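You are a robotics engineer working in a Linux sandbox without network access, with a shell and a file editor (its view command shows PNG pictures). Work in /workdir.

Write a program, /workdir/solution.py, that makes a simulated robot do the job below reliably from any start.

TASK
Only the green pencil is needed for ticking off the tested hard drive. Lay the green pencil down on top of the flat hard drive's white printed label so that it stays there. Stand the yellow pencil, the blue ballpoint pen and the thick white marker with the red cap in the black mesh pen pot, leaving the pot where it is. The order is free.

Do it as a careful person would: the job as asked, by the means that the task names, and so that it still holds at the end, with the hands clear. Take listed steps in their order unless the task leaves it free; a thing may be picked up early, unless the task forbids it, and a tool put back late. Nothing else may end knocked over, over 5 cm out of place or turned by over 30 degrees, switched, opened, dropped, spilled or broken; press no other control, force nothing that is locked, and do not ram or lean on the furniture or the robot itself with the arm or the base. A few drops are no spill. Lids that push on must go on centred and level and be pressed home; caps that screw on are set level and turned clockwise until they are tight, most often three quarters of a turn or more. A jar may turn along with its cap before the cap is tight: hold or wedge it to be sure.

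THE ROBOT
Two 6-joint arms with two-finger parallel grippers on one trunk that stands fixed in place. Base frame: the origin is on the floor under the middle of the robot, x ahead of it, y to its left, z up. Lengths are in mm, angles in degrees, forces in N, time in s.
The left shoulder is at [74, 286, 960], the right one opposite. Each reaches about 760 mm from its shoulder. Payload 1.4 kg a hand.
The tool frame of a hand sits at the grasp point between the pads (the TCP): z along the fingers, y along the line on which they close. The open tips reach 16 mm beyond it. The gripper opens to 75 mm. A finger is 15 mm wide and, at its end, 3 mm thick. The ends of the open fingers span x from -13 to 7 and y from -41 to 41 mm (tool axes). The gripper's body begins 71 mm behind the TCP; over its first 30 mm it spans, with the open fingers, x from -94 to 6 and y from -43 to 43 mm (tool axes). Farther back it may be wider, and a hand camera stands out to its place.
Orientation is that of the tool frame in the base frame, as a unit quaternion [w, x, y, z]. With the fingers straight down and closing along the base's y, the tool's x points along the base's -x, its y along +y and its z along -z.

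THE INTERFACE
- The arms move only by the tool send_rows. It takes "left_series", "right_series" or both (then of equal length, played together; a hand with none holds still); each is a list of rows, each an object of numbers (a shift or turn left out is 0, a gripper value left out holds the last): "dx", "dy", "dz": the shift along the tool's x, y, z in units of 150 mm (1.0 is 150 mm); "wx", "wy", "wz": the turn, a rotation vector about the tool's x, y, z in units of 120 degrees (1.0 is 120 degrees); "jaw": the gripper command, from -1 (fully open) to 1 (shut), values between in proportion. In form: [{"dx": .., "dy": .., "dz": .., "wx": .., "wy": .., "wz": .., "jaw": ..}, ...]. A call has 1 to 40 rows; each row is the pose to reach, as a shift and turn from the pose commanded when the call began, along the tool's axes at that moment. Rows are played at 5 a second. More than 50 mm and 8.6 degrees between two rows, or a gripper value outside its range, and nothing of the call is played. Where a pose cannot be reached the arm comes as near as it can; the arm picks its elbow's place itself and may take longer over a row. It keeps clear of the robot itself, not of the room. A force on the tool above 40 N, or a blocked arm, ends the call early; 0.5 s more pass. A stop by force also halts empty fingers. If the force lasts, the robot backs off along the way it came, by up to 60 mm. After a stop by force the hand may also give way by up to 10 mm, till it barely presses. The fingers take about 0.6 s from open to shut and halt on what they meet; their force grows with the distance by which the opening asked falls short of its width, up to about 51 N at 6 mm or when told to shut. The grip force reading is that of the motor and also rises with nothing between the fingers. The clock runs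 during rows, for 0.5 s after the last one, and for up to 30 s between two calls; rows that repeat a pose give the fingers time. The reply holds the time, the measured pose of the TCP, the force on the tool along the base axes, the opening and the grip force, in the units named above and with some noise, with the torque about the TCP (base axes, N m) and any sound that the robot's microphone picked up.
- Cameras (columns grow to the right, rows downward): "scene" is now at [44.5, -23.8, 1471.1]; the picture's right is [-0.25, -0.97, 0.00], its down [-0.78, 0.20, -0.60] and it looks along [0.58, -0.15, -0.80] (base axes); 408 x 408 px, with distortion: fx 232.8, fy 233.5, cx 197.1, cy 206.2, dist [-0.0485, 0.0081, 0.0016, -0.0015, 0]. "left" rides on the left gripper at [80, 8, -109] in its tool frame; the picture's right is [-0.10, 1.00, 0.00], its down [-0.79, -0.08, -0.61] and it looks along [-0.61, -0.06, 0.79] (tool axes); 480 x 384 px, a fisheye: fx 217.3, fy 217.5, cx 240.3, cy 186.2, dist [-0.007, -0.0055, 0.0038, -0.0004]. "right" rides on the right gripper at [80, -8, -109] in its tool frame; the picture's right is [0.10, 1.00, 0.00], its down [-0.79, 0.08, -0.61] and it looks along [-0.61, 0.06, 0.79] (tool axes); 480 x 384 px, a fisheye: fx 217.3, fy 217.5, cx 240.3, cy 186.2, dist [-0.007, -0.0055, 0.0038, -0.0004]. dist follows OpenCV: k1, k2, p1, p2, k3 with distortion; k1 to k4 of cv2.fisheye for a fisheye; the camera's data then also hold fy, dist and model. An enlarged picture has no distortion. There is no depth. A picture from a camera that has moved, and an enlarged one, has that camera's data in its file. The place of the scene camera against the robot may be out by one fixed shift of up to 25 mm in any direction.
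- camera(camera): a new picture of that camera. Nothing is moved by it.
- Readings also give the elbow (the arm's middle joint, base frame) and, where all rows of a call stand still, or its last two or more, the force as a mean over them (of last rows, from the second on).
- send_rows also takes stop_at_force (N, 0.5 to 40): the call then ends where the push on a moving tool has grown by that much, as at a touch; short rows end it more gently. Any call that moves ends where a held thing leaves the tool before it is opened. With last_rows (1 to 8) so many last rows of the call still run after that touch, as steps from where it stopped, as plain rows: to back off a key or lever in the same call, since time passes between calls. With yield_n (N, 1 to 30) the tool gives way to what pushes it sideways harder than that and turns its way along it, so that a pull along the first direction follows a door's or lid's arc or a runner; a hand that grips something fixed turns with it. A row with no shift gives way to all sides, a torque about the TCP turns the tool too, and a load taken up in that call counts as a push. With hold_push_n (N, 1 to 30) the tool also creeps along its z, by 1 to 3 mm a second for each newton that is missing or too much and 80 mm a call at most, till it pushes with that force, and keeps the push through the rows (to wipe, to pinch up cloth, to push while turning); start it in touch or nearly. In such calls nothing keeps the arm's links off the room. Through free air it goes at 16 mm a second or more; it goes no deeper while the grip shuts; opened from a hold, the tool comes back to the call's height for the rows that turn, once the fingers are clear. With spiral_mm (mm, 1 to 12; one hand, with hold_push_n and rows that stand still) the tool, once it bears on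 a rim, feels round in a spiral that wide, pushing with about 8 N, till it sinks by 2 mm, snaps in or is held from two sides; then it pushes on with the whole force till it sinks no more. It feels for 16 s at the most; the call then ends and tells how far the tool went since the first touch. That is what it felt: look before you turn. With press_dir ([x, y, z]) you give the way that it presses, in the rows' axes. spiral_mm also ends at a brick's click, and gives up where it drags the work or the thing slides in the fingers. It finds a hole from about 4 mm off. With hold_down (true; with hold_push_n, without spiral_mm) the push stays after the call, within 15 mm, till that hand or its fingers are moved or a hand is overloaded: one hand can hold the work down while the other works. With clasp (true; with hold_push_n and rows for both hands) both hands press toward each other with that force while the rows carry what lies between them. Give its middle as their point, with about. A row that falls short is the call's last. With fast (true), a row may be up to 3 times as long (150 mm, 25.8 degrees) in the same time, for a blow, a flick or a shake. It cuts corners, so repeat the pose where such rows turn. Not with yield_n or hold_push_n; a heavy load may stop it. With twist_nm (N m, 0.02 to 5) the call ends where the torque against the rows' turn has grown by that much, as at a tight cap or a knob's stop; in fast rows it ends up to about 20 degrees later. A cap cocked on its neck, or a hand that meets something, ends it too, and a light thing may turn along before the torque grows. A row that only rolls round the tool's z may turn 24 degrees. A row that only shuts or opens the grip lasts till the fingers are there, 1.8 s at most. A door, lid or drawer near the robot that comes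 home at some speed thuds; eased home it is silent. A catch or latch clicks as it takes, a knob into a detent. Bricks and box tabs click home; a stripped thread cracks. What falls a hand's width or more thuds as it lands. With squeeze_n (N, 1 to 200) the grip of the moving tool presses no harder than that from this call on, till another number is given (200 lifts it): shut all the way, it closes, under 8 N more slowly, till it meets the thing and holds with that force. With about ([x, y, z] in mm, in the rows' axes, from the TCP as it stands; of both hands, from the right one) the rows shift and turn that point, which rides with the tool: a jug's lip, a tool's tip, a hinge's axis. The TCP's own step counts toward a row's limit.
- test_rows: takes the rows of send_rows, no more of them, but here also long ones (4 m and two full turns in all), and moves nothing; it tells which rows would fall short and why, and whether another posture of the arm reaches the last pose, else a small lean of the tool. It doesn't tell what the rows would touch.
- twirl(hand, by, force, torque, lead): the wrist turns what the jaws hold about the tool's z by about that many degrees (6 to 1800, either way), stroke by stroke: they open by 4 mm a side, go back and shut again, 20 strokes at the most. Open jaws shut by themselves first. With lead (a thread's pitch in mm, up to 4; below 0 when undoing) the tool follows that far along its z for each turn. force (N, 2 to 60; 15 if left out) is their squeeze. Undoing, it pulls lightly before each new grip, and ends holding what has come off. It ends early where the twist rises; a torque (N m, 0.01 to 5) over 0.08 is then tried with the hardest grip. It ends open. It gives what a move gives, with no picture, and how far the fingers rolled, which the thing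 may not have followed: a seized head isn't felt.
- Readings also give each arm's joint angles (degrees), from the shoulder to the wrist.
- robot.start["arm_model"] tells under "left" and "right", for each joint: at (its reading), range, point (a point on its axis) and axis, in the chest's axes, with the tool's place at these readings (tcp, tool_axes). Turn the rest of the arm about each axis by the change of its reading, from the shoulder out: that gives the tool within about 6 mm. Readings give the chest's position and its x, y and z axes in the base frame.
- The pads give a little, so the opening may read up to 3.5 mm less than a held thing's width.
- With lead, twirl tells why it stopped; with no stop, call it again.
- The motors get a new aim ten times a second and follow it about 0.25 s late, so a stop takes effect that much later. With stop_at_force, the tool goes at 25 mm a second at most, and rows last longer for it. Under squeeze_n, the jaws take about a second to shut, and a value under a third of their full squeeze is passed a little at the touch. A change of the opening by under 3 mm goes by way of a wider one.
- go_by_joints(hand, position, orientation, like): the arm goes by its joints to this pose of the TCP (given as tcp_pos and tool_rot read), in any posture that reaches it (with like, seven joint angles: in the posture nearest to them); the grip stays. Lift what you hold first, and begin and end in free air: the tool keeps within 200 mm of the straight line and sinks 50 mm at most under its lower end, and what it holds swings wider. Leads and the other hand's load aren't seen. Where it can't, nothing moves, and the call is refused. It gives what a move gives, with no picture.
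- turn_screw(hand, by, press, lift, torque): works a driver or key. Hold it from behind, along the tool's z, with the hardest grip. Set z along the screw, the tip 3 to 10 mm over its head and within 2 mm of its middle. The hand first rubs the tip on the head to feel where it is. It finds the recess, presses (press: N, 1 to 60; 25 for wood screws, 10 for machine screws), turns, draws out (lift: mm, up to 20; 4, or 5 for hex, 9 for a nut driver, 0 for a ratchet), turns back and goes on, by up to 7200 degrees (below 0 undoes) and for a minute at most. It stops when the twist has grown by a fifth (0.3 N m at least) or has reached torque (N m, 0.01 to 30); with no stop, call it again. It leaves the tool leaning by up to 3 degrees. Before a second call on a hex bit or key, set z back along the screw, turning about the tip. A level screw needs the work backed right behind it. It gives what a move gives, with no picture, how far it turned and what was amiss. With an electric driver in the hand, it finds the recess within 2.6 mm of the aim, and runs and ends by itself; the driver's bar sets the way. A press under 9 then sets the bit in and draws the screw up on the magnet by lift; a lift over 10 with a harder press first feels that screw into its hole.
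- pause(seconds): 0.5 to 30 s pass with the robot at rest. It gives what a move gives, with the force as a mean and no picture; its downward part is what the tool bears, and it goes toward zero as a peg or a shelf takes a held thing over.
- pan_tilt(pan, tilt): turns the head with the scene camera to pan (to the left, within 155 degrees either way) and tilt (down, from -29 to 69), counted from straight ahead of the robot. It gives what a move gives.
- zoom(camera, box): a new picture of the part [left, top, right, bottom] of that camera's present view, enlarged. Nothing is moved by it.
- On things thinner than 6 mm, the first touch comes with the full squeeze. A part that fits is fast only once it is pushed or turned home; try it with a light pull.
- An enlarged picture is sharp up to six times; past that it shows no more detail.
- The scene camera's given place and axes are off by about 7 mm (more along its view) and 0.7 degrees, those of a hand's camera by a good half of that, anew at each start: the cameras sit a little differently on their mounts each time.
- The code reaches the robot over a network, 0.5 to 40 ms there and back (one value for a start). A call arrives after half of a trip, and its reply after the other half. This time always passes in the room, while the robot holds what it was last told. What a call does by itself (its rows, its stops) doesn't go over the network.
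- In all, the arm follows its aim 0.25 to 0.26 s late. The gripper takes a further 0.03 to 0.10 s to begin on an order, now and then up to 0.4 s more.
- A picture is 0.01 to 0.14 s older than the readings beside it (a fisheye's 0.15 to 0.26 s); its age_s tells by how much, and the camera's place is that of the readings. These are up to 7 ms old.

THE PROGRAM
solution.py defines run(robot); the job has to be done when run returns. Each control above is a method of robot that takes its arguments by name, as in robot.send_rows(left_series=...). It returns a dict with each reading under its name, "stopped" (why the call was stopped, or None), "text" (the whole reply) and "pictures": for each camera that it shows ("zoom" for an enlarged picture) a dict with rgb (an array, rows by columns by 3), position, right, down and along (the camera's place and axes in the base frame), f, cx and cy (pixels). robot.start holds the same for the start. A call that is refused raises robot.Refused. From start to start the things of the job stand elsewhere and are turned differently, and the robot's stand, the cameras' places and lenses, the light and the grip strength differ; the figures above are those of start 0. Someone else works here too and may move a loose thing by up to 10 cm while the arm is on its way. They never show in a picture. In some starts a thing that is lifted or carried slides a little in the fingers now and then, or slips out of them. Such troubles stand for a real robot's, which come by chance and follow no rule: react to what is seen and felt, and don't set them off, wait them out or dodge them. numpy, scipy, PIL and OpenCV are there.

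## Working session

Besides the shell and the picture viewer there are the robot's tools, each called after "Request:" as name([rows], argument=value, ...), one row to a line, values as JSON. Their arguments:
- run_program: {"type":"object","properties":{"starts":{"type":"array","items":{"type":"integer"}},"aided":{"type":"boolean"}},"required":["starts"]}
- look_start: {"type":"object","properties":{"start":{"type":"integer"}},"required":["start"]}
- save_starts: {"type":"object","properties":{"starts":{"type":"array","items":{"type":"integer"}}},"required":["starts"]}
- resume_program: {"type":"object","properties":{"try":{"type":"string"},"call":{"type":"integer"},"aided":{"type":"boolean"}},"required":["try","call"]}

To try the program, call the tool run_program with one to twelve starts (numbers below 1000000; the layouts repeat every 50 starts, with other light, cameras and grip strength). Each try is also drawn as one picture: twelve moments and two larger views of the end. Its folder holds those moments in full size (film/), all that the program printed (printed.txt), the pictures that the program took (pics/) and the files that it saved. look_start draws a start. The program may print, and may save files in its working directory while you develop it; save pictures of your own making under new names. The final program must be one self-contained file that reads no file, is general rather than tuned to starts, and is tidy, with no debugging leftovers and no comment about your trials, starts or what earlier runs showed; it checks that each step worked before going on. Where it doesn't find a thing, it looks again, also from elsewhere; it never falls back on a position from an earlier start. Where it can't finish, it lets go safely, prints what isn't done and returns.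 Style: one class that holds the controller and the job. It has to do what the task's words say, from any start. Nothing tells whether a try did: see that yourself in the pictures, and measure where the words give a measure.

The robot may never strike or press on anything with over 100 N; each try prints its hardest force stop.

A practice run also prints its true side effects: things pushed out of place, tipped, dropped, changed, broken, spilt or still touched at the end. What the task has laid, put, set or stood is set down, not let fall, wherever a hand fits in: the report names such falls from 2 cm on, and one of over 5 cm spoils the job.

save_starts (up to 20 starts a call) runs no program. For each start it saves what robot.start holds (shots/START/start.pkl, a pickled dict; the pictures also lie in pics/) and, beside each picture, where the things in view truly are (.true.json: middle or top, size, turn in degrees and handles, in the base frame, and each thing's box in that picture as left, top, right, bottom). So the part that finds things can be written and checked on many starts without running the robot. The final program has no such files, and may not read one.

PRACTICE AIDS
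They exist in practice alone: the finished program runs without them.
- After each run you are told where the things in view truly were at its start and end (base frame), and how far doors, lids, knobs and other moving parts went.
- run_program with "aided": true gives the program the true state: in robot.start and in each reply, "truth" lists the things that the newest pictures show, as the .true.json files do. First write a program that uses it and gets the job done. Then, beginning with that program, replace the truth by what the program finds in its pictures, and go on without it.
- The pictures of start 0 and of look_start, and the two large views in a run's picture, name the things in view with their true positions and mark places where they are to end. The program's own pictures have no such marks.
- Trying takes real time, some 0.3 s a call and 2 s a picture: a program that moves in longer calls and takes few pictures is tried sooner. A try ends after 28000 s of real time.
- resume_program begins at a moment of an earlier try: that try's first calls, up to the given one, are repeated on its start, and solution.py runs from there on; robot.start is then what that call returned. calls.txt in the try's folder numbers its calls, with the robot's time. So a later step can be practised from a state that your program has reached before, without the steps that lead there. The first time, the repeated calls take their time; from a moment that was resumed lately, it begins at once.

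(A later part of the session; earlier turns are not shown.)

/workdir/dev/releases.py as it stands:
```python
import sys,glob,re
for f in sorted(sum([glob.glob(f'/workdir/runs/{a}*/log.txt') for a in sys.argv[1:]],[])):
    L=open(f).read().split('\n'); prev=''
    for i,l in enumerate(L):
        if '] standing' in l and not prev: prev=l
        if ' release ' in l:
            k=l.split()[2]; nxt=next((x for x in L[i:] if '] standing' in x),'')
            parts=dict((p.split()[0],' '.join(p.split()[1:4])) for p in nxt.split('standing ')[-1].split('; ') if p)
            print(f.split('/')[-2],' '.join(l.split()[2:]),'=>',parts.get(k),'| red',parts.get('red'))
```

Request:
run_program(starts=[250,252,253,261,276,282,283,284,288,289,257,268])

```text
start 250: the program ran to its end; ended at 719 s after 500 calls; force stops 0; side effects: none; picture: runs/040_start250/film.png
truly, at the start (base frame, mm): pencil middle [415.0, -151.0, 764.0], turned 88.0 degrees; hard drive middle [597.0, -298.0, 764.0], turned 80.0 degrees; pencil middle [433.0, 26.0, 764.0], turned -63.0 degrees; pot of pens top [571.0, 38.0, 764.0], turned 174.0 degrees; pen middle [505.0, -141.0, 765.0], turned 154.0 degrees; marker pen middle [580.0, 158.0, 769.0], turned 16.0 degrees; pen middle [558.0, 64.0, 835.0], turned -66.0 degrees; pen middle [582.0, 12.0, 835.0], turned 110.0 degrees; pen pot middle [571.0, 38.0, 809.0], turned 174.0 degrees; memory module middle [696.0, 162.0, 765.0], turned -90.0 degrees; antistatic tray middle [715.0, 160.0, 767.0], turned -90.0 degrees
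truly, at the end (base frame, mm): pencil middle [590.0, -293.0, 772.0], turned 65.0 degrees; hard drive middle [597.0, -298.0, 764.0], turned 80.0 degrees; pencil middle [589.0, 64.0, 849.0], turned 55.0 degrees; pot of pens top [571.0, 38.0, 764.0], turned 174.0 degrees; pen middle [696.0, 164.0, 778.0], turned -172.0 degrees; marker pen middle [560.0, 30.0, 831.0], turned 26.0 degrees; cleaning swab middle [685.0, 412.0, 763.0], turned -87.0 degrees; flux remover beaker middle [785.0, 402.0, 823.0], turned -90.0 degrees
truly, parts that move: memory test key slides from 0 (shut) to 2 (open) mm: -0 at the start, -0 to -0 on the way, -0 at the end; brass wool slides from 0 (shut) to 11 (open) mm: -0 at the start, -0 to -0 on the way, -0 at the end; first contact spring slides from 0 (shut) to 2 (open) mm: -0 at the start, -0 to -0 on the way, -0 at the end; second contact spring slides from 0 (shut) to 2 (open) mm: -0 at the start, -0 to -0 on the way, -0 at the end; clone key slides from 0 (shut) to 2 (open) mm: -0 at the start, -0 to -0 on the way, -0 at the end; drive dock switch turns from -12 (shut) to 12 (open) degrees: -12 at the start, -12 to -12 on the way, -12 at the end; first control key slides from 0 (shut) to 3 (open) mm: -0 at the start, -0 to -0 on the way, -0 at the end
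[43] Trying again: the left hand has lost the blue ballpoint pen
[69] Trying again: no way to reach the blue ballpoint pen
[85] Trying again: no way to reach the blue ballpoint pen
[101] Trying again: no way to reach the blue ballpoint pen
[117] Trying again: no way to reach the blue ballpoint pen
[151] Trying again: the left hand has lost the white marker
[411] Trying again: the blue ballpoint pen is not where it was
[428] Trying again: no way to reach the blue ballpoint pen
[447] Trying again: the blue ballpoint pen is out of this grip's reach
[467] Trying again: the blue ballpoint pen is out of this grip's reach
[484] Trying again: no way to reach the blue ballpoint pen
[500] Not done: blue ballpoint pen

start 252: the program ran to its end; ended at 533 s after 371 calls; force stops 0; side effects: none; picture: runs/040_start252/film.png
truly, at the start (base frame, mm): pencil middle [593.0, -284.0, 764.0], turned 35.0 degrees; hard drive middle [667.0, -122.0, 764.0], turned 87.0 degrees; pencil middle [498.0, 81.0, 764.0], turned 92.0 degrees; pot of pens top [642.0, 224.0, 764.0], turned 126.0 degrees; pen middle [585.0, -22.0, 765.0], turned 104.0 degrees; marker pen middle [497.0, 256.0, 769.0], turned -35.0 degrees; pen middle [630.0, 199.0, 835.0], turned 62.0 degrees; pen pot middle [642.0, 224.0, 809.0], turned 126.0 degrees; laptop fan wheel middle [549.0, -655.0, 785.0], turned to 0.0 degrees (shut 0.0, open 360.0); pen middle [653.0, 251.0, 835.0], turned -114.0 degrees
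truly, at the end (base frame, mm): pencil middle [666.0, -117.0, 772.0], turned 42.0 degrees; hard drive middle [666.0, -122.0, 764.0], turned 87.0 degrees; pencil middle [673.0, 233.0, 850.0], turned 33.0 degrees; pot of pens top [642.0, 224.0, 764.0], turned 126.0 degrees; pen middle [665.0, 217.0, 832.0], turned 169.0 degrees; marker pen middle [631.0, 234.0, 831.0], turned -9.0 degrees; pen middle [653.0, 250.0, 834.0], turned -115.0 degrees; battery lock slider middle [509.0, -631.0, 791.0], slid to 0.0 (shut 0.0, open 3.0); pen middle [630.0, 199.0, 835.0], turned 62.0 degrees; laptop fan wheel middle [549.0, -655.0, 785.0], turned to 0.0 degrees (shut 0.0, open 360.0)
truly, parts that move: laptop fan wheel turns from 0 (shut) to 360 (open) degrees: 0 at the start, 0 to 0 on the way, 0 at the end; brass wool slides from 0 (shut) to 11 (open) mm: -0 at the start, -0 to -0 on the way, -0 at the end; battery lock slider slides from 0 (shut) to 3 (open) mm: 0 at the start, 0 to 0 on the way, 0 at the end; warming plate dial turns from -90 (shut) to 90 (open) degrees: -90 at the start, -90 to -90 on the way, -90 at the end; memory test key slides from 0 (shut) to 2 (open) mm: -0 at the start, -0 to -0 on the way, -0 at the end; second contact spring slides from 0 (shut) to 2 (open) mm: -0 at the start, -0 to -0 on the way, -0 at the end; first contact spring slides from 0 (shut) to 2 (open) mm: -0 at the start, -0 to -0 on the way, -0 at the end; first control key slides from 0 (shut) to 3 (open) mm: -0 at the start, -0 to -0 on the way, -0 at the end
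[371] Done.

start 253: the program ran to its end; ended at 486 s after 319 calls; force stops 0; side effects: none; picture: runs/040_start253/film.png
truly, at the start (base frame, mm): pencil middle [451.0, -193.0, 764.0], turned 83.0 degrees; hard drive middle [561.0, -191.0, 764.0], turned -143.0 degrees; pencil middle [431.0, 151.0, 764.0], turned -94.0 degrees; pot of pens top [621.0, 68.0, 764.0], turned -47.0 degrees; pen middle [533.0, -36.0, 765.0], turned 93.0 degrees; marker pen middle [499.0, 340.0, 769.0], turned -51.0 degrees; pen middle [614.0, 40.0, 835.0], turned 73.0 degrees; pen middle [630.0, 95.0, 835.0], turned -111.0 degrees; pen pot middle [621.0, 68.0, 809.0], turned -47.0 degrees
truly, at the end (base frame, mm): pencil middle [602.0, -157.0, 772.0], turned 38.0 degrees; hard drive middle [602.0, -157.0, 764.0], turned -143.0 degrees; pencil middle [653.0, 74.0, 850.0], turned -168.0 degrees; pot of pens top [621.0, 68.0, 764.0], turned -47.0 degrees; pen middle [636.0, 48.0, 833.0], turned 126.0 degrees; marker pen middle [603.0, 74.0, 831.0], turned -49.0 degrees; solder reel middle [638.0, -568.0, 793.0], turned -90.0 degrees; laptop fan wheel middle [499.0, -654.0, 785.0], turned to 0.0 degrees (shut 0.0, open 360.0); caddy screw middle [592.0, -632.0, 790.0], turned to 0.0 degrees (shut 0.0, open 720.0)
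truly, parts that move: laptop fan wheel turns from 0 (shut) to 360 (open) degrees: 0 at the start, 0 to 0 on the way, 0 at the end; caddy screw turns from 0 (shut) to 720 (open) degrees: 0 at the start, 0 to 0 on the way, 0 at the end; memory test key slides from 0 (shut) to 2 (open) mm: -0 at the start, -0 to -0 on the way, -0 at the end; brass wool slides from 0 (shut) to 11 (open) mm: -0 at the start, -0 to -0 on the way, -0 at the end; second contact spring slides from 0 (shut) to 2 (open) mm: -0 at the start, -0 to -0 on the way, -0 at the end; first contact spring slides from 0 (shut) to 2 (open) mm: -0 at the start, -0 to -0 on the way, -0 at the end; drive dock switch turns from -12 (shut) to 12 (open) degrees: -12 at the start, -12 to -12 on the way, -12 at the end; clone key slides from 0 (shut) to 2 (open) mm: -0 at the start, -0 to -0 on the way, -0 at the end
[43] Trying again: the right hand has lost the blue ballpoint pen
[319] Done.

start 261: the program ran to its end; ended at 544 s after 376 calls; force stops 0; side effects: none; picture: runs/040_start261/film.png
truly, at the start (base frame, mm): pencil middle [537.0, -236.0, 764.0], turned -25.0 degrees; hard drive middle [615.0, -126.0, 764.0], turned -84.0 degrees; pencil middle [438.0, 29.0, 764.0], turned -83.0 degrees; pot of pens top [597.0, 259.0, 764.0], turned -50.0 degrees; pen middle [579.0, 133.0, 765.0], turned 165.0 degrees; marker pen middle [438.0, 332.0, 769.0], turned -92.0 degrees; laptop fan wheel middle [499.0, -604.0, 785.0], turned to 0.0 degrees (shut 0.0, open 360.0); pen middle [588.0, 232.0, 835.0], turned 70.0 degrees; pen middle [608.0, 285.0, 835.0], turned -114.0 degrees; pen pot middle [597.0, 259.0, 809.0], turned -50.0 degrees; solder reel middle [638.0, -518.0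, 793.0], turned -90.0 degrees; memory module middle [493.0, -740.0, 782.0], turned -96.0 degrees; memory module middle [503.0, -741.0, 786.0], turned -96.0 degrees; drive caddy middle [616.0, -644.0, 785.0], turned -96.0 degrees; laptop lid middle [534.0, -734.0, 764.0], turned to -0.0 degrees (shut 0.0, open 130.0); dust brush middle [674.0, -342.0, 765.0], turned 90.0 degrees
truly, at the end (base frame, mm): pencil middle [616.0, -130.0, 772.0], turned 59.0 degrees; hard drive middle [614.0, -125.0, 764.0], turned -84.0 degrees; pencil middle [630.0, 258.0, 850.0], turned 179.0 degrees; pen middle [615.0, 242.0, 833.0], turned 121.0 degrees; marker pen middle [585.0, 259.0, 831.0], turned -62.0 degrees; pen middle [609.0, 285.0, 835.0], turned -115.0 degrees; battery lock slider middle [459.0, -581.0, 791.0], slid to 0.0 (shut 0.0, open 3.0); pen middle [590.0, 232.0, 834.0], turned 69.0 degrees; laptop fan wheel middle [499.0, -604.0, 785.0], turned to 0.0 degrees (shut 0.0, open 360.0); caddy screw middle [592.0, -582.0, 790.0], turned to 0.0 degrees (shut 0.0, open 720.0); solder reel middle [638.0, -518.0, 793.0], turned -90.0 degrees; pen pot middle [599.0, 259.0, 809.0], turned -50.0 degrees; drive caddy middle [616.0, -644.0, 785.0], turned -96.0 degrees
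truly, parts that move: laptop fan wheel turns from 0 (shut) to 360 (open) degrees: 0 at the start, 0 to 0 on the way, 0 at the end; laptop lid turns from 0 (shut) to 130 (open) degrees: -0 at the start, -0 to -0 on the way, -0 at the end; battery lock slider slides from 0 (shut) to 3 (open) mm: 0 at the start, 0 to 0 on the way, 0 at the end; caddy screw turns from 0 (shut) to 720 (open) degrees: 0 at the start, 0 to 0 on the way, 0 at the end; caddy screw turns from 0 (shut) to 720 (open) degrees: 0 at the start, 0 to 0 on the way, 0 at the end; caddy screw turns from 0 (shut) to 720 (open) degrees: 0 at the start, 0 to 0 on the way, 0 at the end; memory test key slides from 0 (shut) to 2 (open) mm: -0 at the start, -0 to -0 on the way, -0 at the end; first contact spring slides from 0 (shut) to 2 (open) mm: -0 at the start, -0 to -0 on the way, -0 at the end
[376] Done.

start 276: the program ran to its end; ended at 579 s after 386 calls; force stops 0; side effects: none; picture: runs/040_start276/film.png
truly, at the start (base frame, mm): pencil middle [497.0, -325.0, 764.0], turned -4.0 degrees; hard drive middle [548.0, -237.0, 764.0], turned -164.0 degrees; pencil middle [434.0, 31.0, 764.0], turned -82.0 degrees; pen middle [566.0, -70.0, 765.0], turned 169.0 degrees; marker pen middle [536.0, 301.0, 769.0], turned -156.0 degrees; pen middle [506.0, 27.0, 835.0], turned 47.0 degrees; pen middle [545.0, 69.0, 835.0], turned -137.0 degrees; pen pot middle [525.0, 49.0, 809.0], turned -73.0 degrees; memory module middle [696.0, 162.0, 765.0], turned -90.0 degrees
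truly, at the end (base frame, mm): pencil middle [547.0, -238.0, 772.0], turned 16.0 degrees; hard drive middle [548.0, -237.0, 764.0], turned -164.0 degrees; pencil middle [562.0, 44.0, 850.0], turned 0.0 degrees; pot of pens top [531.0, 48.0, 764.0], turned -71.0 degrees; pen middle [539.0, 25.0, 833.0], turned 104.0 degrees; marker pen middle [520.0, 55.0, 831.0], turned -109.0 degrees; dust brush middle [674.0, -442.0, 765.0], turned 90.0 degrees; solder reel middle [638.0, -618.0, 793.0], turned -90.0 degrees
truly, parts that move: battery lock slider slides from 0 (shut) to 3 (open) mm: 0 at the start, 0 to 0 on the way, 0 at the end; memory test key slides from 0 (shut) to 2 (open) mm: -0 at the start, -0 to -0 on the way, -0 at the end; second contact spring slides from 0 (shut) to 2 (open) mm: -0 at the start, -0 to -0 on the way, -0 at the end; first contact spring slides from 0 (shut) to 2 (open) mm: -0 at the start, -0 to -0 on the way, -0 at the end; caps lock key slides from 0 (shut) to 3 (open) mm: -0 at the start, -0 to -0 on the way, -0 at the end; alt key slides from 0 (shut) to 3 (open) mm: -0 at the start, -0 to -0 on the way, -0 at the end
[386] Done.

start 282: the program ran to its end; ended at 485 s after 326 calls; force stops 0; side effects: none; picture: runs/040_start282/film.png
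truly, at the start (base frame, mm): pencil middle [501.0, -83.0, 764.0], turned -76.0 degrees; hard drive middle [661.0, -227.0, 764.0], turned 86.0 degrees; pencil middle [504.0, 211.0, 764.0], turned 140.0 degrees; pot of pens top [670.0, 71.0, 764.0], turned -169.0 degrees; pen middle [592.0, -91.0, 765.0], turned 89.0 degrees; marker pen middle [599.0, 368.0, 769.0], turned -52.0 degrees; laptop fan wheel middle [549.0, -605.0, 785.0], turned to 0.0 degrees (shut 0.0, open 360.0); memory module middle [543.0, -740.0, 782.0], turned -96.0 degrees; memory module middle [553.0, -741.0, 786.0], turned -96.0 degrees; laptop lid middle [584.0, -734.0, 764.0], turned to -0.0 degrees (shut 0.0, open 130.0); solder reel middle [688.0, -518.0, 793.0], turned -90.0 degrees; drive caddy middle [666.0, -644.0, 785.0], turned -96.0 degrees; laptop middle [583.0, -734.0, 780.0], turned -96.0 degrees; pen middle [650.0, 92.0, 835.0], turned -49.0 degrees; card reader middle [726.0, -540.0, 764.0], turned 77.0 degrees; pen pot middle [670.0, 71.0, 809.0], turned -169.0 degrees
truly, at the end (base frame, mm): pencil middle [663.0, -223.0, 772.0], turned -147.0 degrees; hard drive middle [661.0, -227.0, 764.0], turned 86.0 degrees; pencil middle [677.0, 90.0, 837.0], turned -65.0 degrees; pot of pens top [670.0, 71.0, 764.0], turned -169.0 degrees; pen middle [669.0, 75.0, 823.0], turned -74.0 degrees; marker pen middle [662.0, 51.0, 831.0], turned 15.0 degrees; battery lock slider middle [509.0, -581.0, 791.0], slid to 0.0 (shut 0.0, open 3.0); laptop fan wheel middle [549.0, -605.0, 785.0], turned to 0.0 degrees (shut 0.0, open 360.0); caddy screw middle [642.0, -582.0, 790.0], turned to 0.0 degrees (shut 0.0, open 720.0); solder reel middle [688.0, -518.0, 793.0], turned -90.0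 degrees
truly, parts that move: laptop fan wheel turns from 0 (shut) to 360 (open) degrees: 0 at the start, 0 to 0 on the way, 0 at the end; laptop lid turns from 0 (shut) to 130 (open) degrees: -0 at the start, -0 to -0 on the way, -0 at the end; battery lock slider slides from 0 (shut) to 3 (open) mm: 0 at the start, 0 to 0 on the way, 0 at the end; caddy screw turns from 0 (shut) to 720 (open) degrees: 0 at the start, 0 to 0 on the way, 0 at the end; memory test key slides from 0 (shut) to 2 (open) mm: -0 at the start, -0 to -0 on the way, -0 at the end; first contact spring slides from 0 (shut) to 2 (open) mm: -0 at the start, -0 to -0 on the way, -0 at the end; second contact spring slides from 0 (shut) to 2 (open) mm: -0 at the start, -0 to -0 on the way, -0 at the end; clone key slides from 0 (shut) to 2 (open) mm: -0 at the start, -0 to -0 on the way, -0 at the end
[326] Done.

start 283: the program ran to its end; ended at 544 s after 392 calls; force stops 0; side effects: none; picture: runs/040_start283/film.png
truly, at the start (base frame, mm): pencil middle [495.0, -69.0, 764.0], turned 47.0 degrees; hard drive middle [608.0, -233.0, 764.0], turned -107.0 degrees; pencil middle [512.0, 181.0, 764.0], turned -158.0 degrees; pot of pens top [687.0, 132.0, 764.0], turned 106.0 degrees; pen middle [663.0, 24.0, 765.0], turned 169.0 degrees; marker pen middle [528.0, 381.0, 769.0], turned -9.0 degrees; pen middle [667.0, 112.0, 835.0], turned 42.0 degrees; pen pot middle [687.0, 132.0, 809.0], turned 106.0 degrees; pen middle [706.0, 153.0, 835.0], turned -134.0 degrees
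truly, at the end (base frame, mm): pencil middle [604.0, -235.0, 772.0], turned 51.0 degrees; hard drive middle [607.0, -233.0, 764.0], turned -107.0 degrees; pencil middle [718.0, 124.0, 849.0], turned 172.0 degrees; pot of pens top [687.0, 132.0, 764.0], turned 106.0 degrees; pen middle [692.0, 109.0, 833.0], turned 87.0 degrees; marker pen middle [674.0, 144.0, 831.0], turned -56.0 degrees; battery lock slider middle [509.0, -581.0, 791.0], slid to 0.0 (shut 0.0, open 3.0); laptop fan wheel middle [549.0, -605.0, 785.0], turned to 0.0 degrees (shut 0.0, open 360.0)
truly, parts that move: laptop fan wheel turns from 0 (shut) to 360 (open) degrees: 0 at the start, 0 to 0 on the way, 0 at the end; battery lock slider slides from 0 (shut) to 3 (open) mm: 0 at the start, 0 to 0 on the way, 0 at the end; memory test key slides from 0 (shut) to 2 (open) mm: -0 at the start, -0 to -0 on the way, -0 at the end; brass wool slides from 0 (shut) to 11 (open) mm: -0 at the start, -0 to -0 on the way, -0 at the end; first contact spring slides from 0 (shut) to 2 (open) mm: -0 at the start, -0 to -0 on the way, -0 at the end; second contact spring slides from 0 (shut) to 2 (open) mm: -0 at the start, -0 to -0 on the way, -0 at the end; drive dock switch turns from -12 (shut) to 12 (open) degrees: -12 at the start, -12 to -12 on the way, -12 at the end; clone key slides from 0 (shut) to 2 (open) mm: -0 at the start, -0 to -0 on the way, -0 at the end
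[392] Done.

start 284: the program ran to its end; ended at 727 s after 457 calls; force stops 0; side effects: none; picture: runs/040_start284/film.png
truly, at the start (base frame, mm): pencil middle [480.0, -293.0, 764.0], turned -77.0 degrees; hard drive middle [673.0, -145.0, 764.0], turned -80.0 degrees; pencil middle [473.0, -7.0, 764.0], turned 79.0 degrees; pot of pens top [576.0, 105.0, 764.0], turned 82.0 degrees; pen middle [607.0, -15.0, 765.0], turned 129.0 degrees; marker pen middle [579.0, 310.0, 769.0], turned 106.0 degrees; pen middle [550.0, 95.0, 835.0], turned 18.0 degrees; pen pot middle [576.0, 105.0, 809.0], turned 82.0 degrees; pen middle [602.0, 117.0, 835.0], turned -158.0 degrees
truly, at the end (base frame, mm): pencil middle [683.0, -148.0, 772.0], turned 3.0 degrees; hard drive middle [672.0, -145.0, 764.0], turned -80.0 degrees; pencil middle [551.0, 124.0, 849.0], turned -18.0 degrees; pot of pens top [576.0, 105.0, 764.0], turned 82.0 degrees; pen middle [580.0, 127.0, 832.0], turned -90.0 degrees; marker pen middle [583.0, 85.0, 831.0], turned -13.0 degrees; battery lock slider middle [509.0, -631.0, 791.0], slid to 0.0 (shut 0.0, open 3.0); laptop fan wheel middle [549.0, -655.0, 785.0], turned to 0.0 degrees (shut 0.0, open 360.0)
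truly, parts that move: laptop fan wheel turns from 0 (shut) to 360 (open) degrees: 0 at the start, 0 to 0 on the way, 0 at the end; battery lock slider slides from 0 (shut) to 3 (open) mm: 0 at the start, 0 to 0 on the way, 0 at the end; memory test key slides from 0 (shut) to 2 (open) mm: -0 at the start, -0 to -0 on the way, -0 at the end; warming plate dial turns from -90 (shut) to 90 (open) degrees: -90 at the start, -90 to -90 on the way, -90 at the end; first contact spring slides from 0 (shut) to 2 (open) mm: -0 at the start, -0 to -0 on the way, -0 at the end; second contact spring slides from 0 (shut) to 2 (open) mm: -0 at the start, -0 to -0 on the way, -0 at the end; first control key slides from 0 (shut) to 3 (open) mm: -0 at the start, -0 to -0 on the way, -0 at the end; brass wool slides from 0 (shut) to 11 (open) mm: -0 at the start, -0 to -0 on the way, -0 at the end
[457] Done.

start 288: the program ran to its end; ended at 538 s after 353 calls; force stops 0; side effects: none; picture: runs/040_start288/film.png
truly, at the start (base frame, mm): pencil middle [515.0, -206.0, 764.0], turned 106.0 degrees; hard drive middle [615.0, -201.0, 764.0], turned 73.0 degrees; pencil middle [453.0, 66.0, 764.0], turned 89.0 degrees; pot of pens top [597.0, 161.0, 764.0], turned -11.0 degrees; pen middle [645.0, 71.0, 765.0], turned -173.0 degrees; marker pen middle [447.0, 373.0, 769.0], turned 71.0 degrees; pen middle [589.0, 188.0, 835.0], turned -75.0 degrees; pen middle [608.0, 134.0, 835.0], turned 109.0 degrees; pen pot middle [597.0, 161.0, 809.0], turned -11.0 degrees; laptop fan wheel middle [499.0, -604.0, 785.0], turned to 0.0 degrees (shut 0.0, open 360.0); memory module middle [493.0, -740.0, 782.0], turned -96.0 degrees; solder reel middle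 [638.0, -518.0, 793.0], turned -90.0 degrees; memory module middle [503.0, -741.0, 786.0], turned -96.0 degrees; drive caddy middle [616.0, -644.0, 785.0], turned -96.0 degrees; laptop lid middle [534.0, -734.0, 764.0], turned to -0.0 degrees (shut 0.0, open 130.0)
truly, at the end (base frame, mm): pencil middle [615.0, -197.0, 772.0], turned 75.0 degrees; hard drive middle [615.0, -201.0, 764.0], turned 74.0 degrees; pencil middle [570.0, 146.0, 848.0], turned 171.0 degrees; pot of pens top [597.0, 161.0, 764.0], turned -11.0 degrees; pen middle [616.0, 176.0, 832.0], turned -138.0 degrees; marker pen middle [576.0, 157.0, 832.0], turned 27.0 degrees; battery lock slider middle [459.0, -581.0, 791.0], slid to 0.0 (shut 0.0, open 3.0); laptop fan wheel middle [499.0, -604.0, 785.0], turned to 0.0 degrees (shut 0.0, open 360.0); caddy screw middle [592.0, -582.0, 790.0], turned to 0.0 degrees (shut 0.0, open 720.0); solder reel middle [638.0, -518.0, 793.0], turned -90.0 degrees; drive caddy middle [616.0, -644.0, 785.0], turned -96.0 degrees; dust brush middle [674.0, -342.0, 765.0], turned 90.0 degrees; space key middle [711.0, -534.0, 776.0], slid to -0.0 (shut 0.0, open 3.0); pen middle [589.0, 188.0, 835.0], turned -75.0 degrees
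truly, parts that move: laptop fan wheel turns from 0 (shut) to 360 (open) degrees: 0 at the start, 0 to 0 on the way, 0 at the end; laptop lid turns from 0 (shut) to 130 (open) degrees: -0 at the start, -0 to -0 on the way, -0 at the end; space key slides from 0 (shut) to 3 (open) mm: -0 at the start, -0 to -0 on the way, -0 at the end; first control key slides from 0 (shut) to 3 (open) mm: -0 at the start, -0 to -0 on the way, -0 at the end; alt key slides from 0 (shut) to 3 (open) mm: -0 at the start, -0 to -0 on the way, -0 at the end; menu key slides from 0 (shut) to 3 (open) mm: -0 at the start, -0 to -0 on the way, -0 at the end; battery lock slider slides from 0 (shut) to 3 (open) mm: 0 at the start, 0 to 0 on the way, 0 at the end; caddy screw turns from 0 (shut) to 720 (open) degrees: 0 at the start, 0 to 0 on the way, 0 at the end
[353] Done.

start 289: the program ran to its end; ended at 574 s after 371 calls; force stops 0; side effects: none; picture: runs/040_start289/film.png
truly, at the start (base frame, mm): pencil middle [477.0, -146.0, 764.0], turned 85.0 degrees; hard drive middle [563.0, -278.0, 764.0], turned 113.0 degrees; pencil middle [489.0, 111.0, 764.0], turned -22.0 degrees; pot of pens top [635.0, 92.0, 764.0], turned 82.0 degrees; pen middle [589.0, -80.0, 765.0], turned 166.0 degrees; marker pen middle [424.0, 291.0, 769.0], turned 81.0 degrees; laptop fan wheel middle [499.0, -654.0, 785.0], turned to 0.0 degrees (shut 0.0, open 360.0); pen middle [609.0, 82.0, 835.0], turned 18.0 degrees; pen pot middle [635.0, 92.0, 809.0], turned 82.0 degrees; memory module middle [493.0, -790.0, 782.0], turned -96.0 degrees; memory module middle [503.0, -791.0, 786.0], turned -96.0 degrees; solder reel middle [638.0, -568.0, 793.0], turned -90.0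 degrees; pen middle [661.0, 104.0, 835.0], turned -158.0 degrees; drive caddy middle [616.0, -694.0, 785.0], turned -96.0 degrees; laptop lid middle [534.0, -784.0, 764.0], turned to -0.0 degrees (shut 0.0, open 130.0); laptop middle [533.0, -784.0, 780.0], turned -96.0 degrees
truly, at the end (base frame, mm): pencil middle [557.0, -276.0, 772.0], turned -68.0 degrees; hard drive middle [564.0, -278.0, 764.0], turned 113.0 degrees; pencil middle [659.0, 72.0, 849.0], turned 125.0 degrees; pot of pens top [635.0, 92.0, 764.0], turned 82.0 degrees; pen middle [629.0, 72.0, 832.0], turned 81.0 degrees; marker pen middle [631.0, 112.0, 831.0], turned -78.0 degrees; battery lock slider middle [459.0, -631.0, 791.0], slid to 0.0 (shut 0.0, open 3.0)
truly, parts that move: laptop fan wheel turns from 0 (shut) to 360 (open) degrees: 0 at the start, 0 to 0 on the way, 0 at the end; laptop lid turns from 0 (shut) to 130 (open) degrees: -0 at the start, -0 to -0 on the way, -0 at the end; space key slides from 0 (shut) to 3 (open) mm: -0 at the start, -0 to -0 on the way, -0 at the end; battery lock slider slides from 0 (shut) to 3 (open) mm: 0 at the start, 0 to 0 on the way, 0 at the end; memory test key slides from 0 (shut) to 2 (open) mm: -0 at the start, -0 to -0 on the way, -0 at the end; brass wool slides from 0 (shut) to 11 (open) mm: -0 at the start, -0 to -0 on the way, -0 at the end; first control key slides from 0 (shut) to 3 (open) mm: -0 at the start, -0 to -0 on the way, -0 at the end; menu key slides from 0 (shut) to 3 (open) mm: -0 at the start, -0 to -0 on the way, -0 at the end
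[371] Done.

start 257: the program ran to its end; ended at 763 s after 503 calls; force stops 0; side effects: none; picture: runs/040_start257/film.png
truly, at the start (base frame, mm): pencil middle [394.0, -183.0, 764.0], turned 98.0 degrees; hard drive middle [518.0, -289.0, 764.0], turned 147.0 degrees; pencil middle [436.0, 57.0, 764.0], turned 0.0 degrees; pot of pens top [540.0, 136.0, 764.0], turned 151.0 degrees; pen middle [481.0, -34.0, 765.0], turned 85.0 degrees; marker pen middle [492.0, 330.0, 769.0], turned 77.0 degrees; pen middle [540.0, 108.0, 835.0], turned 87.0 degrees; pen middle [539.0, 165.0, 835.0], turned -89.0 degrees; pen pot middle [540.0, 136.0, 809.0], turned 151.0 degrees; rechargeable cell middle [666.0, -86.0, 767.0], turned -82.0 degrees; rechargeable cell middle [678.0, -119.0, 767.0], turned -113.0 degrees; dust brush middle [624.0, -392.0, 765.0], turned 90.0 degrees; memory module middle [646.0, 212.0, 765.0], turned -90.0 degrees; iron cord middle [720.0, -205.0, 771.0]; board holder middle [680.0, -330.0, 770.0], turned -90.0 degrees; antistatic tray middle [665.0, 210.0, 767.0], turned -90.0 degrees
truly, at the end (base frame, mm): pencil middle [515.0, -289.0, 772.0], turned 148.0 degrees; hard drive middle [518.0, -289.0, 764.0], turned 147.0 degrees; pencil middle [567.0, 152.0, 849.0], turned -136.0 degrees; pen middle [559.0, 120.0, 833.0], turned 127.0 degrees; marker pen middle [524.0, 134.0, 831.0], turned -21.0 degrees; solder reel middle [588.0, -568.0, 793.0], turned -90.0 degrees; caddy screw middle [542.0, -632.0, 790.0], turned to 0.0 degrees (shut 0.0, open 720.0); laptop fan wheel middle [449.0, -654.0, 785.0], turned to 0.0 degrees (shut 0.0, open 360.0); dust brush middle [624.0, -392.0, 765.0], turned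 90.0 degrees; first control key middle [674.0, -472.0, 776.0], slid to -0.0 (shut 0.0, open 3.0); menu key middle [671.0, -496.0, 776.0], slid to -0.0 (shut 0.0, open 3.0); caddy screw middle [605.0, -639.0, 790.0], turned to 0.0 degrees (shut 0.0, open 720.0); alt key middle [668.0, -519.0, 776.0], slid to -0.0 (shut 0.0, open 3.0); cleaning swab middle [635.0, 462.0, 763.0], turned -87.0 degrees; pen middle [539.0, 165.0, 834.0], turned -90.0 degrees; flux remover beaker middle [735.0, 452.0, 823.0], turned -90.0 degrees
truly, parts that move: battery lock slider slides from 0 (shut) to 3 (open) mm: 0 at the start, 0 to 0 on the way, 0 at the end; laptop fan wheel turns from 0 (shut) to 360 (open) degrees: 0 at the start, 0 to 0 on the way, 0 at the end; first control key slides from 0 (shut) to 3 (open) mm: -0 at the start, -0 to -0 on the way, -0 at the end; menu key slides from 0 (shut) to 3 (open) mm: -0 at the start, -0 to -0 on the way, -0 at the end; alt key slides from 0 (shut) to 3 (open) mm: -0 at the start, -0 to -0 on the way, -0 at the end; caddy screw turns from 0 (shut) to 720 (open) degrees: 0 at the start, 0 to 0 on the way, 0 at the end; caddy screw turns from 0 (shut) to 720 (open) degrees: 0 at the start, 0 to 0 on the way, 0 at the end; memory test key slides from 0 (shut) to 2 (open) mm: -0 at the start, -0 to -0 on the way, -0 at the end
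[88] Trying again: the left hand has lost the blue ballpoint pen
[200] Trying again: the left hand has lost the white marker
[242] Trying again: the left hand has lost the white marker
[503] Done.

start 268: the program ran to its end; ended at 538 s after 366 calls; force stops 0; side effects: none; picture: runs/040_start268/film.png
truly, at the start (base frame, mm): pencil middle [466.0, -205.0, 764.0], turned -69.0 degrees; hard drive middle [571.0, -227.0, 764.0], turned 88.0 degrees; pencil middle [423.0, -9.0, 764.0], turned 84.0 degrees; pot of pens top [641.0, 53.0, 764.0], turned 176.0 degrees; pen middle [551.0, -58.0, 765.0], turned -22.0 degrees; marker pen middle [506.0, 320.0, 769.0], turned 12.0 degrees; pen middle [653.0, 27.0, 835.0], turned 112.0 degrees; pen middle [627.0, 78.0, 835.0], turned -64.0 degrees; pen pot middle [641.0, 53.0, 809.0], turned 176.0 degrees; rechargeable cell middle [716.0, -86.0, 767.0], turned -82.0 degrees; rechargeable cell middle [728.0, -119.0, 767.0], turned -113.0 degrees; dust brush middle [674.0, -392.0, 765.0], turned 90.0 degrees; board holder middle [730.0, -330.0, 770.0], turned -90.0 degrees
truly, at the end (base frame, mm): pencil middle [568.0, -224.0, 772.0], turned -98.0 degrees; hard drive middle [571.0, -227.0, 764.0], turned 88.0 degrees; pencil middle [665.0, 73.0, 849.0], turned -112.0 degrees; pot of pens top [641.0, 53.0, 764.0], turned 176.0 degrees; pen middle [652.0, 73.0, 832.0], turned -121.0 degrees; marker pen middle [625.0, 45.0, 831.0], turned -21.0 degrees; laptop fan wheel middle [499.0, -654.0, 785.0], turned to 0.0 degrees (shut 0.0, open 360.0); solder reel middle [638.0, -568.0, 793.0], turned -90.0 degrees; caddy screw middle [592.0, -632.0, 790.0], turned to 0.0 degrees (shut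 0.0, open 720.0)
truly, parts that move: battery lock slider slides from 0 (shut) to 3 (open) mm: 0 at the start, 0 to 0 on the way, 0 at the end; laptop fan wheel turns from 0 (shut) to 360 (open) degrees: 0 at the start, 0 to 0 on the way, 0 at the end; caddy screw turns from 0 (shut) to 720 (open) degrees: 0 at the start, 0 to 0 on the way, 0 at the end; memory test key slides from 0 (shut) to 2 (open) mm: -0 at the start, -0 to -0 on the way, -0 at the end; brass wool slides from 0 (shut) to 11 (open) mm: -0 at the start, -0 to -0 on the way, -0 at the end; first contact spring slides from 0 (shut) to 2 (open) mm: -0 at the start, -0 to -0 on the way, -0 at the end; clone key slides from 0 (shut) to 2 (open) mm: -0 at the start, -0 to -0 on the way, -0 at the end; drive dock switch turns from -12 (shut) to 12 (open) degrees: -12 at the start, -12 to -12 on the way, -12 at the end
[366] Done.
```

```bash
cd /workdir && cut -c1-200 runs/040_start250/log.txt | grep -v "  look" | head -120; python dev/releases.py 040 | grep blue
```

```text
[15] mount left [2.8 2.1 5.2]
[16] mount right [-3.6 -1.8 -3.1]
[16] survey lift 11 pot [585.1  39.9 760. ] label 0.91 {'blue': 0.92, 'marker': 0.85, 'yellow': 0.82, 'green': 0.87} 8s
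[23] standing red 0.82 19@113>32@113 8deg ; black 0.36 20@-68>31@-68 7deg 
[25] PLAN blue left 1 pitch -30.0 restage skew 0 8s
[28]   seen blue 0.85 [ 1.3 -1.   0. ] -1.4
[40] touch [ 1.7 -2.6  7.9] [-1.2 -0.7  0.1] F [-1.8, 1.7, -0.9] lag -2.5
[41] grip 8.0 34.4
[43] STOP stopped in row 22 (left hand): the held thing left the tool; the commanded pose is now the measured one
[43] SOUND heard: thud
[43] PRINT Trying again: the left hand has lost the blue ballpoint pen
[60] survey lift 11 pot [585.1  39.9 760. ] label 0.91 {'blue': 0.91, 'marker': 0.85, 'yellow': 0.81, 'green': 0.87} 5s
[67] standing black 0.36 20@-68>31@-68 7deg ; red 0.80 19@113>32@113 8deg 
[69] PRINT Trying again: no way to reach the blue ballpoint pen
[85] survey lift 11 pot [585.1  39.9 760. ] label 0.91 {'blue': 0.9, 'marker': 0.85, 'yellow': 0.82, 'green': 0.87} 5s
[85] PRINT Trying again: no way to reach the blue ballpoint pen
[101] survey lift 11 pot [585.1  39.9 760. ] label 0.91 {'blue': 0.91, 'marker': 0.85, 'yellow': 0.82, 'green': 0.87} 5s
[101] PRINT Trying again: no way to reach the blue ballpoint pen
[117] survey lift 11 pot [585.1  39.9 760. ] label 0.91 {'blue': 0.91, 'marker': 0.85, 'yellow': 0.82, 'green': 0.87} 5s
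[117] PRINT Trying again: no way to reach the blue ballpoint pen
[133] survey lift 11 pot [585.1  39.9 760. ] label 0.91 {'blue': 0.91, 'marker': 0.85, 'yellow': 0.82, 'green': 0.87} 5s
[133] PLAN marker left -1 pitch -10.0 restage skew 0 9s
[136]   seen marker 0.74 [-1.3 -0.9  0. ] -0.3
[149] touch [ 3.1 -1.3  3.3] [-0.2 -0.7  0.1] F [-2.9, -0.5, 1.8] lag 9.7
[150] grip 16.0 23.2
[151] STOP stopped in row 9 (left hand): the held thing left the tool; the commanded pose is now the measured one
[151] PRINT Trying again: the left hand has lost the white marker
[168] survey lift 11 pot [585.1  39.9 760. ] label 0.91 {'blue': 0.91, 'marker': 0.85, 'yellow': 0.82, 'green': 0.87} 5s
[175] standing black 0.36 20@-68>31@-68 7deg ; red 0.80 19@113>32@113 8deg 
[177] PLAN marker left -1 pitch -10.0 restage skew 0 5s
[180]   seen marker 0.77 [-1.7 -1.2  0. ] 0.2
[189] touch [ 0.5 -0.1  4.7] [-0.   0.   0.2] F [-2.1, -0.1, 1.2] lag 9.6
[190] grip 16.0 23.3
[204] touch [0.2 0.7 1.9] [ 0.   0.1 -0.3] F [0.1, -0.1, 2.5] lag 10.2
[219] survey lift 11 pot [585.1  39.9 760. ] label 0.91 {'blue': 0.91, 'marker': 0.85, 'yellow': 0.82, 'green': 0.87} 3s
[219] PLAN marker left 1 pitch 10.0  skew 0 3s
[222]   seen marker 0.84 [-3.6 -5.8  0. ] 0.3
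[231] touch [ 0.3 -0.3  3.9] [ 0.1 -0.3  0.3] F [0.3, 0.0, 2.1] lag 8.9
[232] grip 16.0 24.0
[233]   insertion cost 0.5 gap 11 az 32 tilt 81 way [-0. -0.  1.]
[244] held marker 0.57 [0.38, 0.47, 0.66] shift [12.7 -9.2 -3.8] 2.6deg 
[244]   insertion cost 1.7 gap 11 az 32 tilt 79 way [-0. -0.  1.]
[264] touch [ 2.8 -1.5  1.4] [-0.7 -1.2  0.1] F [-0.5, 0.1, 1.5] lag 9.1
[264]   release marker 17@-135>19@-143 2deg 
[280] survey lift 11 pot [585.1  39.9 760. ] label 0.91 {'blue': 0.9, 'yellow': 0.82, 'green': 0.87} 3s
[287] standing black 0.36 20@-68>31@-68 7deg ; red 0.78 19@113>32@113 8deg ; marker 0.67 16@-139>16@-135 1deg 
[289] PLAN yellow right -1 pitch 10.0  skew 0 2s
[292]   seen yellow 0.94 [1.6 1.  0. ] 0.4
[306] touch [4.  2.7 2.5] [ 0.7 -1.7  0.2] F [1.7, 0.6, 2.2] lag 7.7
[307] grip 6.3 26.1
[308]   insertion cost 1.5 gap 10 az 44 tilt 74 way [0. 0. 1.]
[313] LOOK FAILED left [ 516.9  302.8 1022. ]
[313] WATCH FAILED left
[319] VIEW REJECTED [ 474.1  423.8 1047.4] [ 6.5 32.3  0. ]
[322] held yellow 0.63 [0.69, 0.56, 0.56] shift [-0.2 -4.9  5.9] 1.8deg 
[322]   insertion cost 3.0 gap 8 az 44 tilt 75 way [0. 0. 1.]
[341] touch [ 1.1  0.8 -2.2] [ 0.3 -0.4 -0.1] F [-0.5, 0.2, 1.6] lag 9.1
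[341]   release yellow 21@47>29@47 5deg 
[357] survey lift 11 pot [585.1  39.9 760. ] label 0.91 {'blue': 0.91, 'green': 0.87} 4s
[364] standing black 0.36 20@-68>31@-68 7deg ; red 0.78 19@113>32@113 8deg ; marker 0.68 16@-139>16@-135 1deg ; yellow 0.52 19@48>33@54 8deg 
[366] PLAN green right 1 pitch 20.0  skew 0 0s
[369]   seen green 0.82 [0.5 0.2 0. ] 0.5
[379] touch [0.1 0.5 1.9] [ 0.1 -0.2  0.1] F [-1.1, -0.5, 3.2] lag 5.8
[380] grip 6.1 44.7
[384]   seen label -0.40 [2.6 1.6 0. ] 0.42
[393] touch [ 1.1 -0.4  3.5] [ 0.  -0.5 -0.3] F [-6.8, 0.8, 1.1] lag 9.4
[408] survey lift 11 pot [585.1  39.9 760. ] label 0.61 {'blue': 0.9, 'green': 0.89} 4s
[408] PLAN blue left 1 pitch -45.0 restage skew 0 6s
[411]   seen blue 0.81 [23.5  1.9  0. ] 1.2
[411] PRINT Trying again: the blue ballpoint pen is not where it was
[428] survey lift 11 pot [585.1  39.9 760. ] label 0.6 {'blue': 0.9, 'green': 0.89} 4s
[428] PRINT Trying again: no way to reach the blue ballpoint pen
[444] survey lift 11 pot [585.1  39.9 760. ] label 0.6 {'blue': 0.9, 'green': 0.89} 5s
[444] PLAN blue left 1 pitch -45.0 restage skew 0 8s
[447]   seen blue 0.84 [15.2 -3.4  0. ] 0.3
[447] PRINT Trying again: the blue ballpoint pen is out of this grip's reach
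[464] survey lift 11 pot [585.1  39.9 760. ] label 0.6 {'blue': 0.91, 'green': 0.89} 4s
[464] PLAN blue left 1 pitch -45.0 restage skew 0 5s
[467]   seen blue 0.81 [16.2 -0.9  0. ] 1.1
[467] PRINT Trying again: the blue ballpoint pen is out of this grip's reach
[484] survey lift 11 pot [585.1  39.9 760. ] label 0.61 {'blue': 0.9, 'green': 0.89} 4s
[484] PRINT Trying again: no way to reach the blue ballpoint pen
[500] survey lift 11 pot [585.1  39.9 760. ] label 0.61 {'blue': 0.91, 'green': 0.89} 4s
[500] PRINT Not done: blue ballpoint pen
040_start252 blue 6@-6>26@-11 12deg => 0.73 3@-105>31@-18 18deg | red 0.85 21@62>33@64 7deg
040_start253 blue 2@28>23@-47 13deg => 0.70 7@-47>30@-50 14deg | red 0.90 23@-105>32@-106 6deg
040_start257 blue 12@-29>28@-34 10deg => 0.54 15@-15>31@-42 12deg | red 0.88 17@96>30@90 8deg
040_start261 blue 7@-14>23@-43 11deg => 0.60 7@0>31@-44 16deg | red 0.92 23@-103>33@-109 6deg
040_start268 blue 4@57>27@48 14deg => 0.75 3@107>30@59 16deg | red 0.85 21@125>32@117 7deg
040_start276 blue 3@-56>26@-67 14deg => 0.63 8@-60>31@-63 13deg | red 0.89 21@-121>31@-133 7deg
040_start282 blue 2@-2>23@70 14deg => 0.62 0@90>31@82 18deg | red 0.84 26@136>32@132 4deg
040_start283 blue 3@-31>26@-76 14deg => 0.68 10@-56>31@-82 13deg | red 0.80 16@49>31@45 9deg
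040_start284 blue 5@47>27@82 14deg => 0.73 3@21>31@84 18deg | red 0.89 19@12>31@20 8deg
040_start288 blue 4@27>26@37 13deg => 0.71 4@0>29@38 15deg | red 0.93 17@-62>31@-71 9deg
040_start289 blue 3@-29>25@-88 14deg => 0.67 1@0>30@-103 18deg | red 0.81 17@31>31@21 9deg
```

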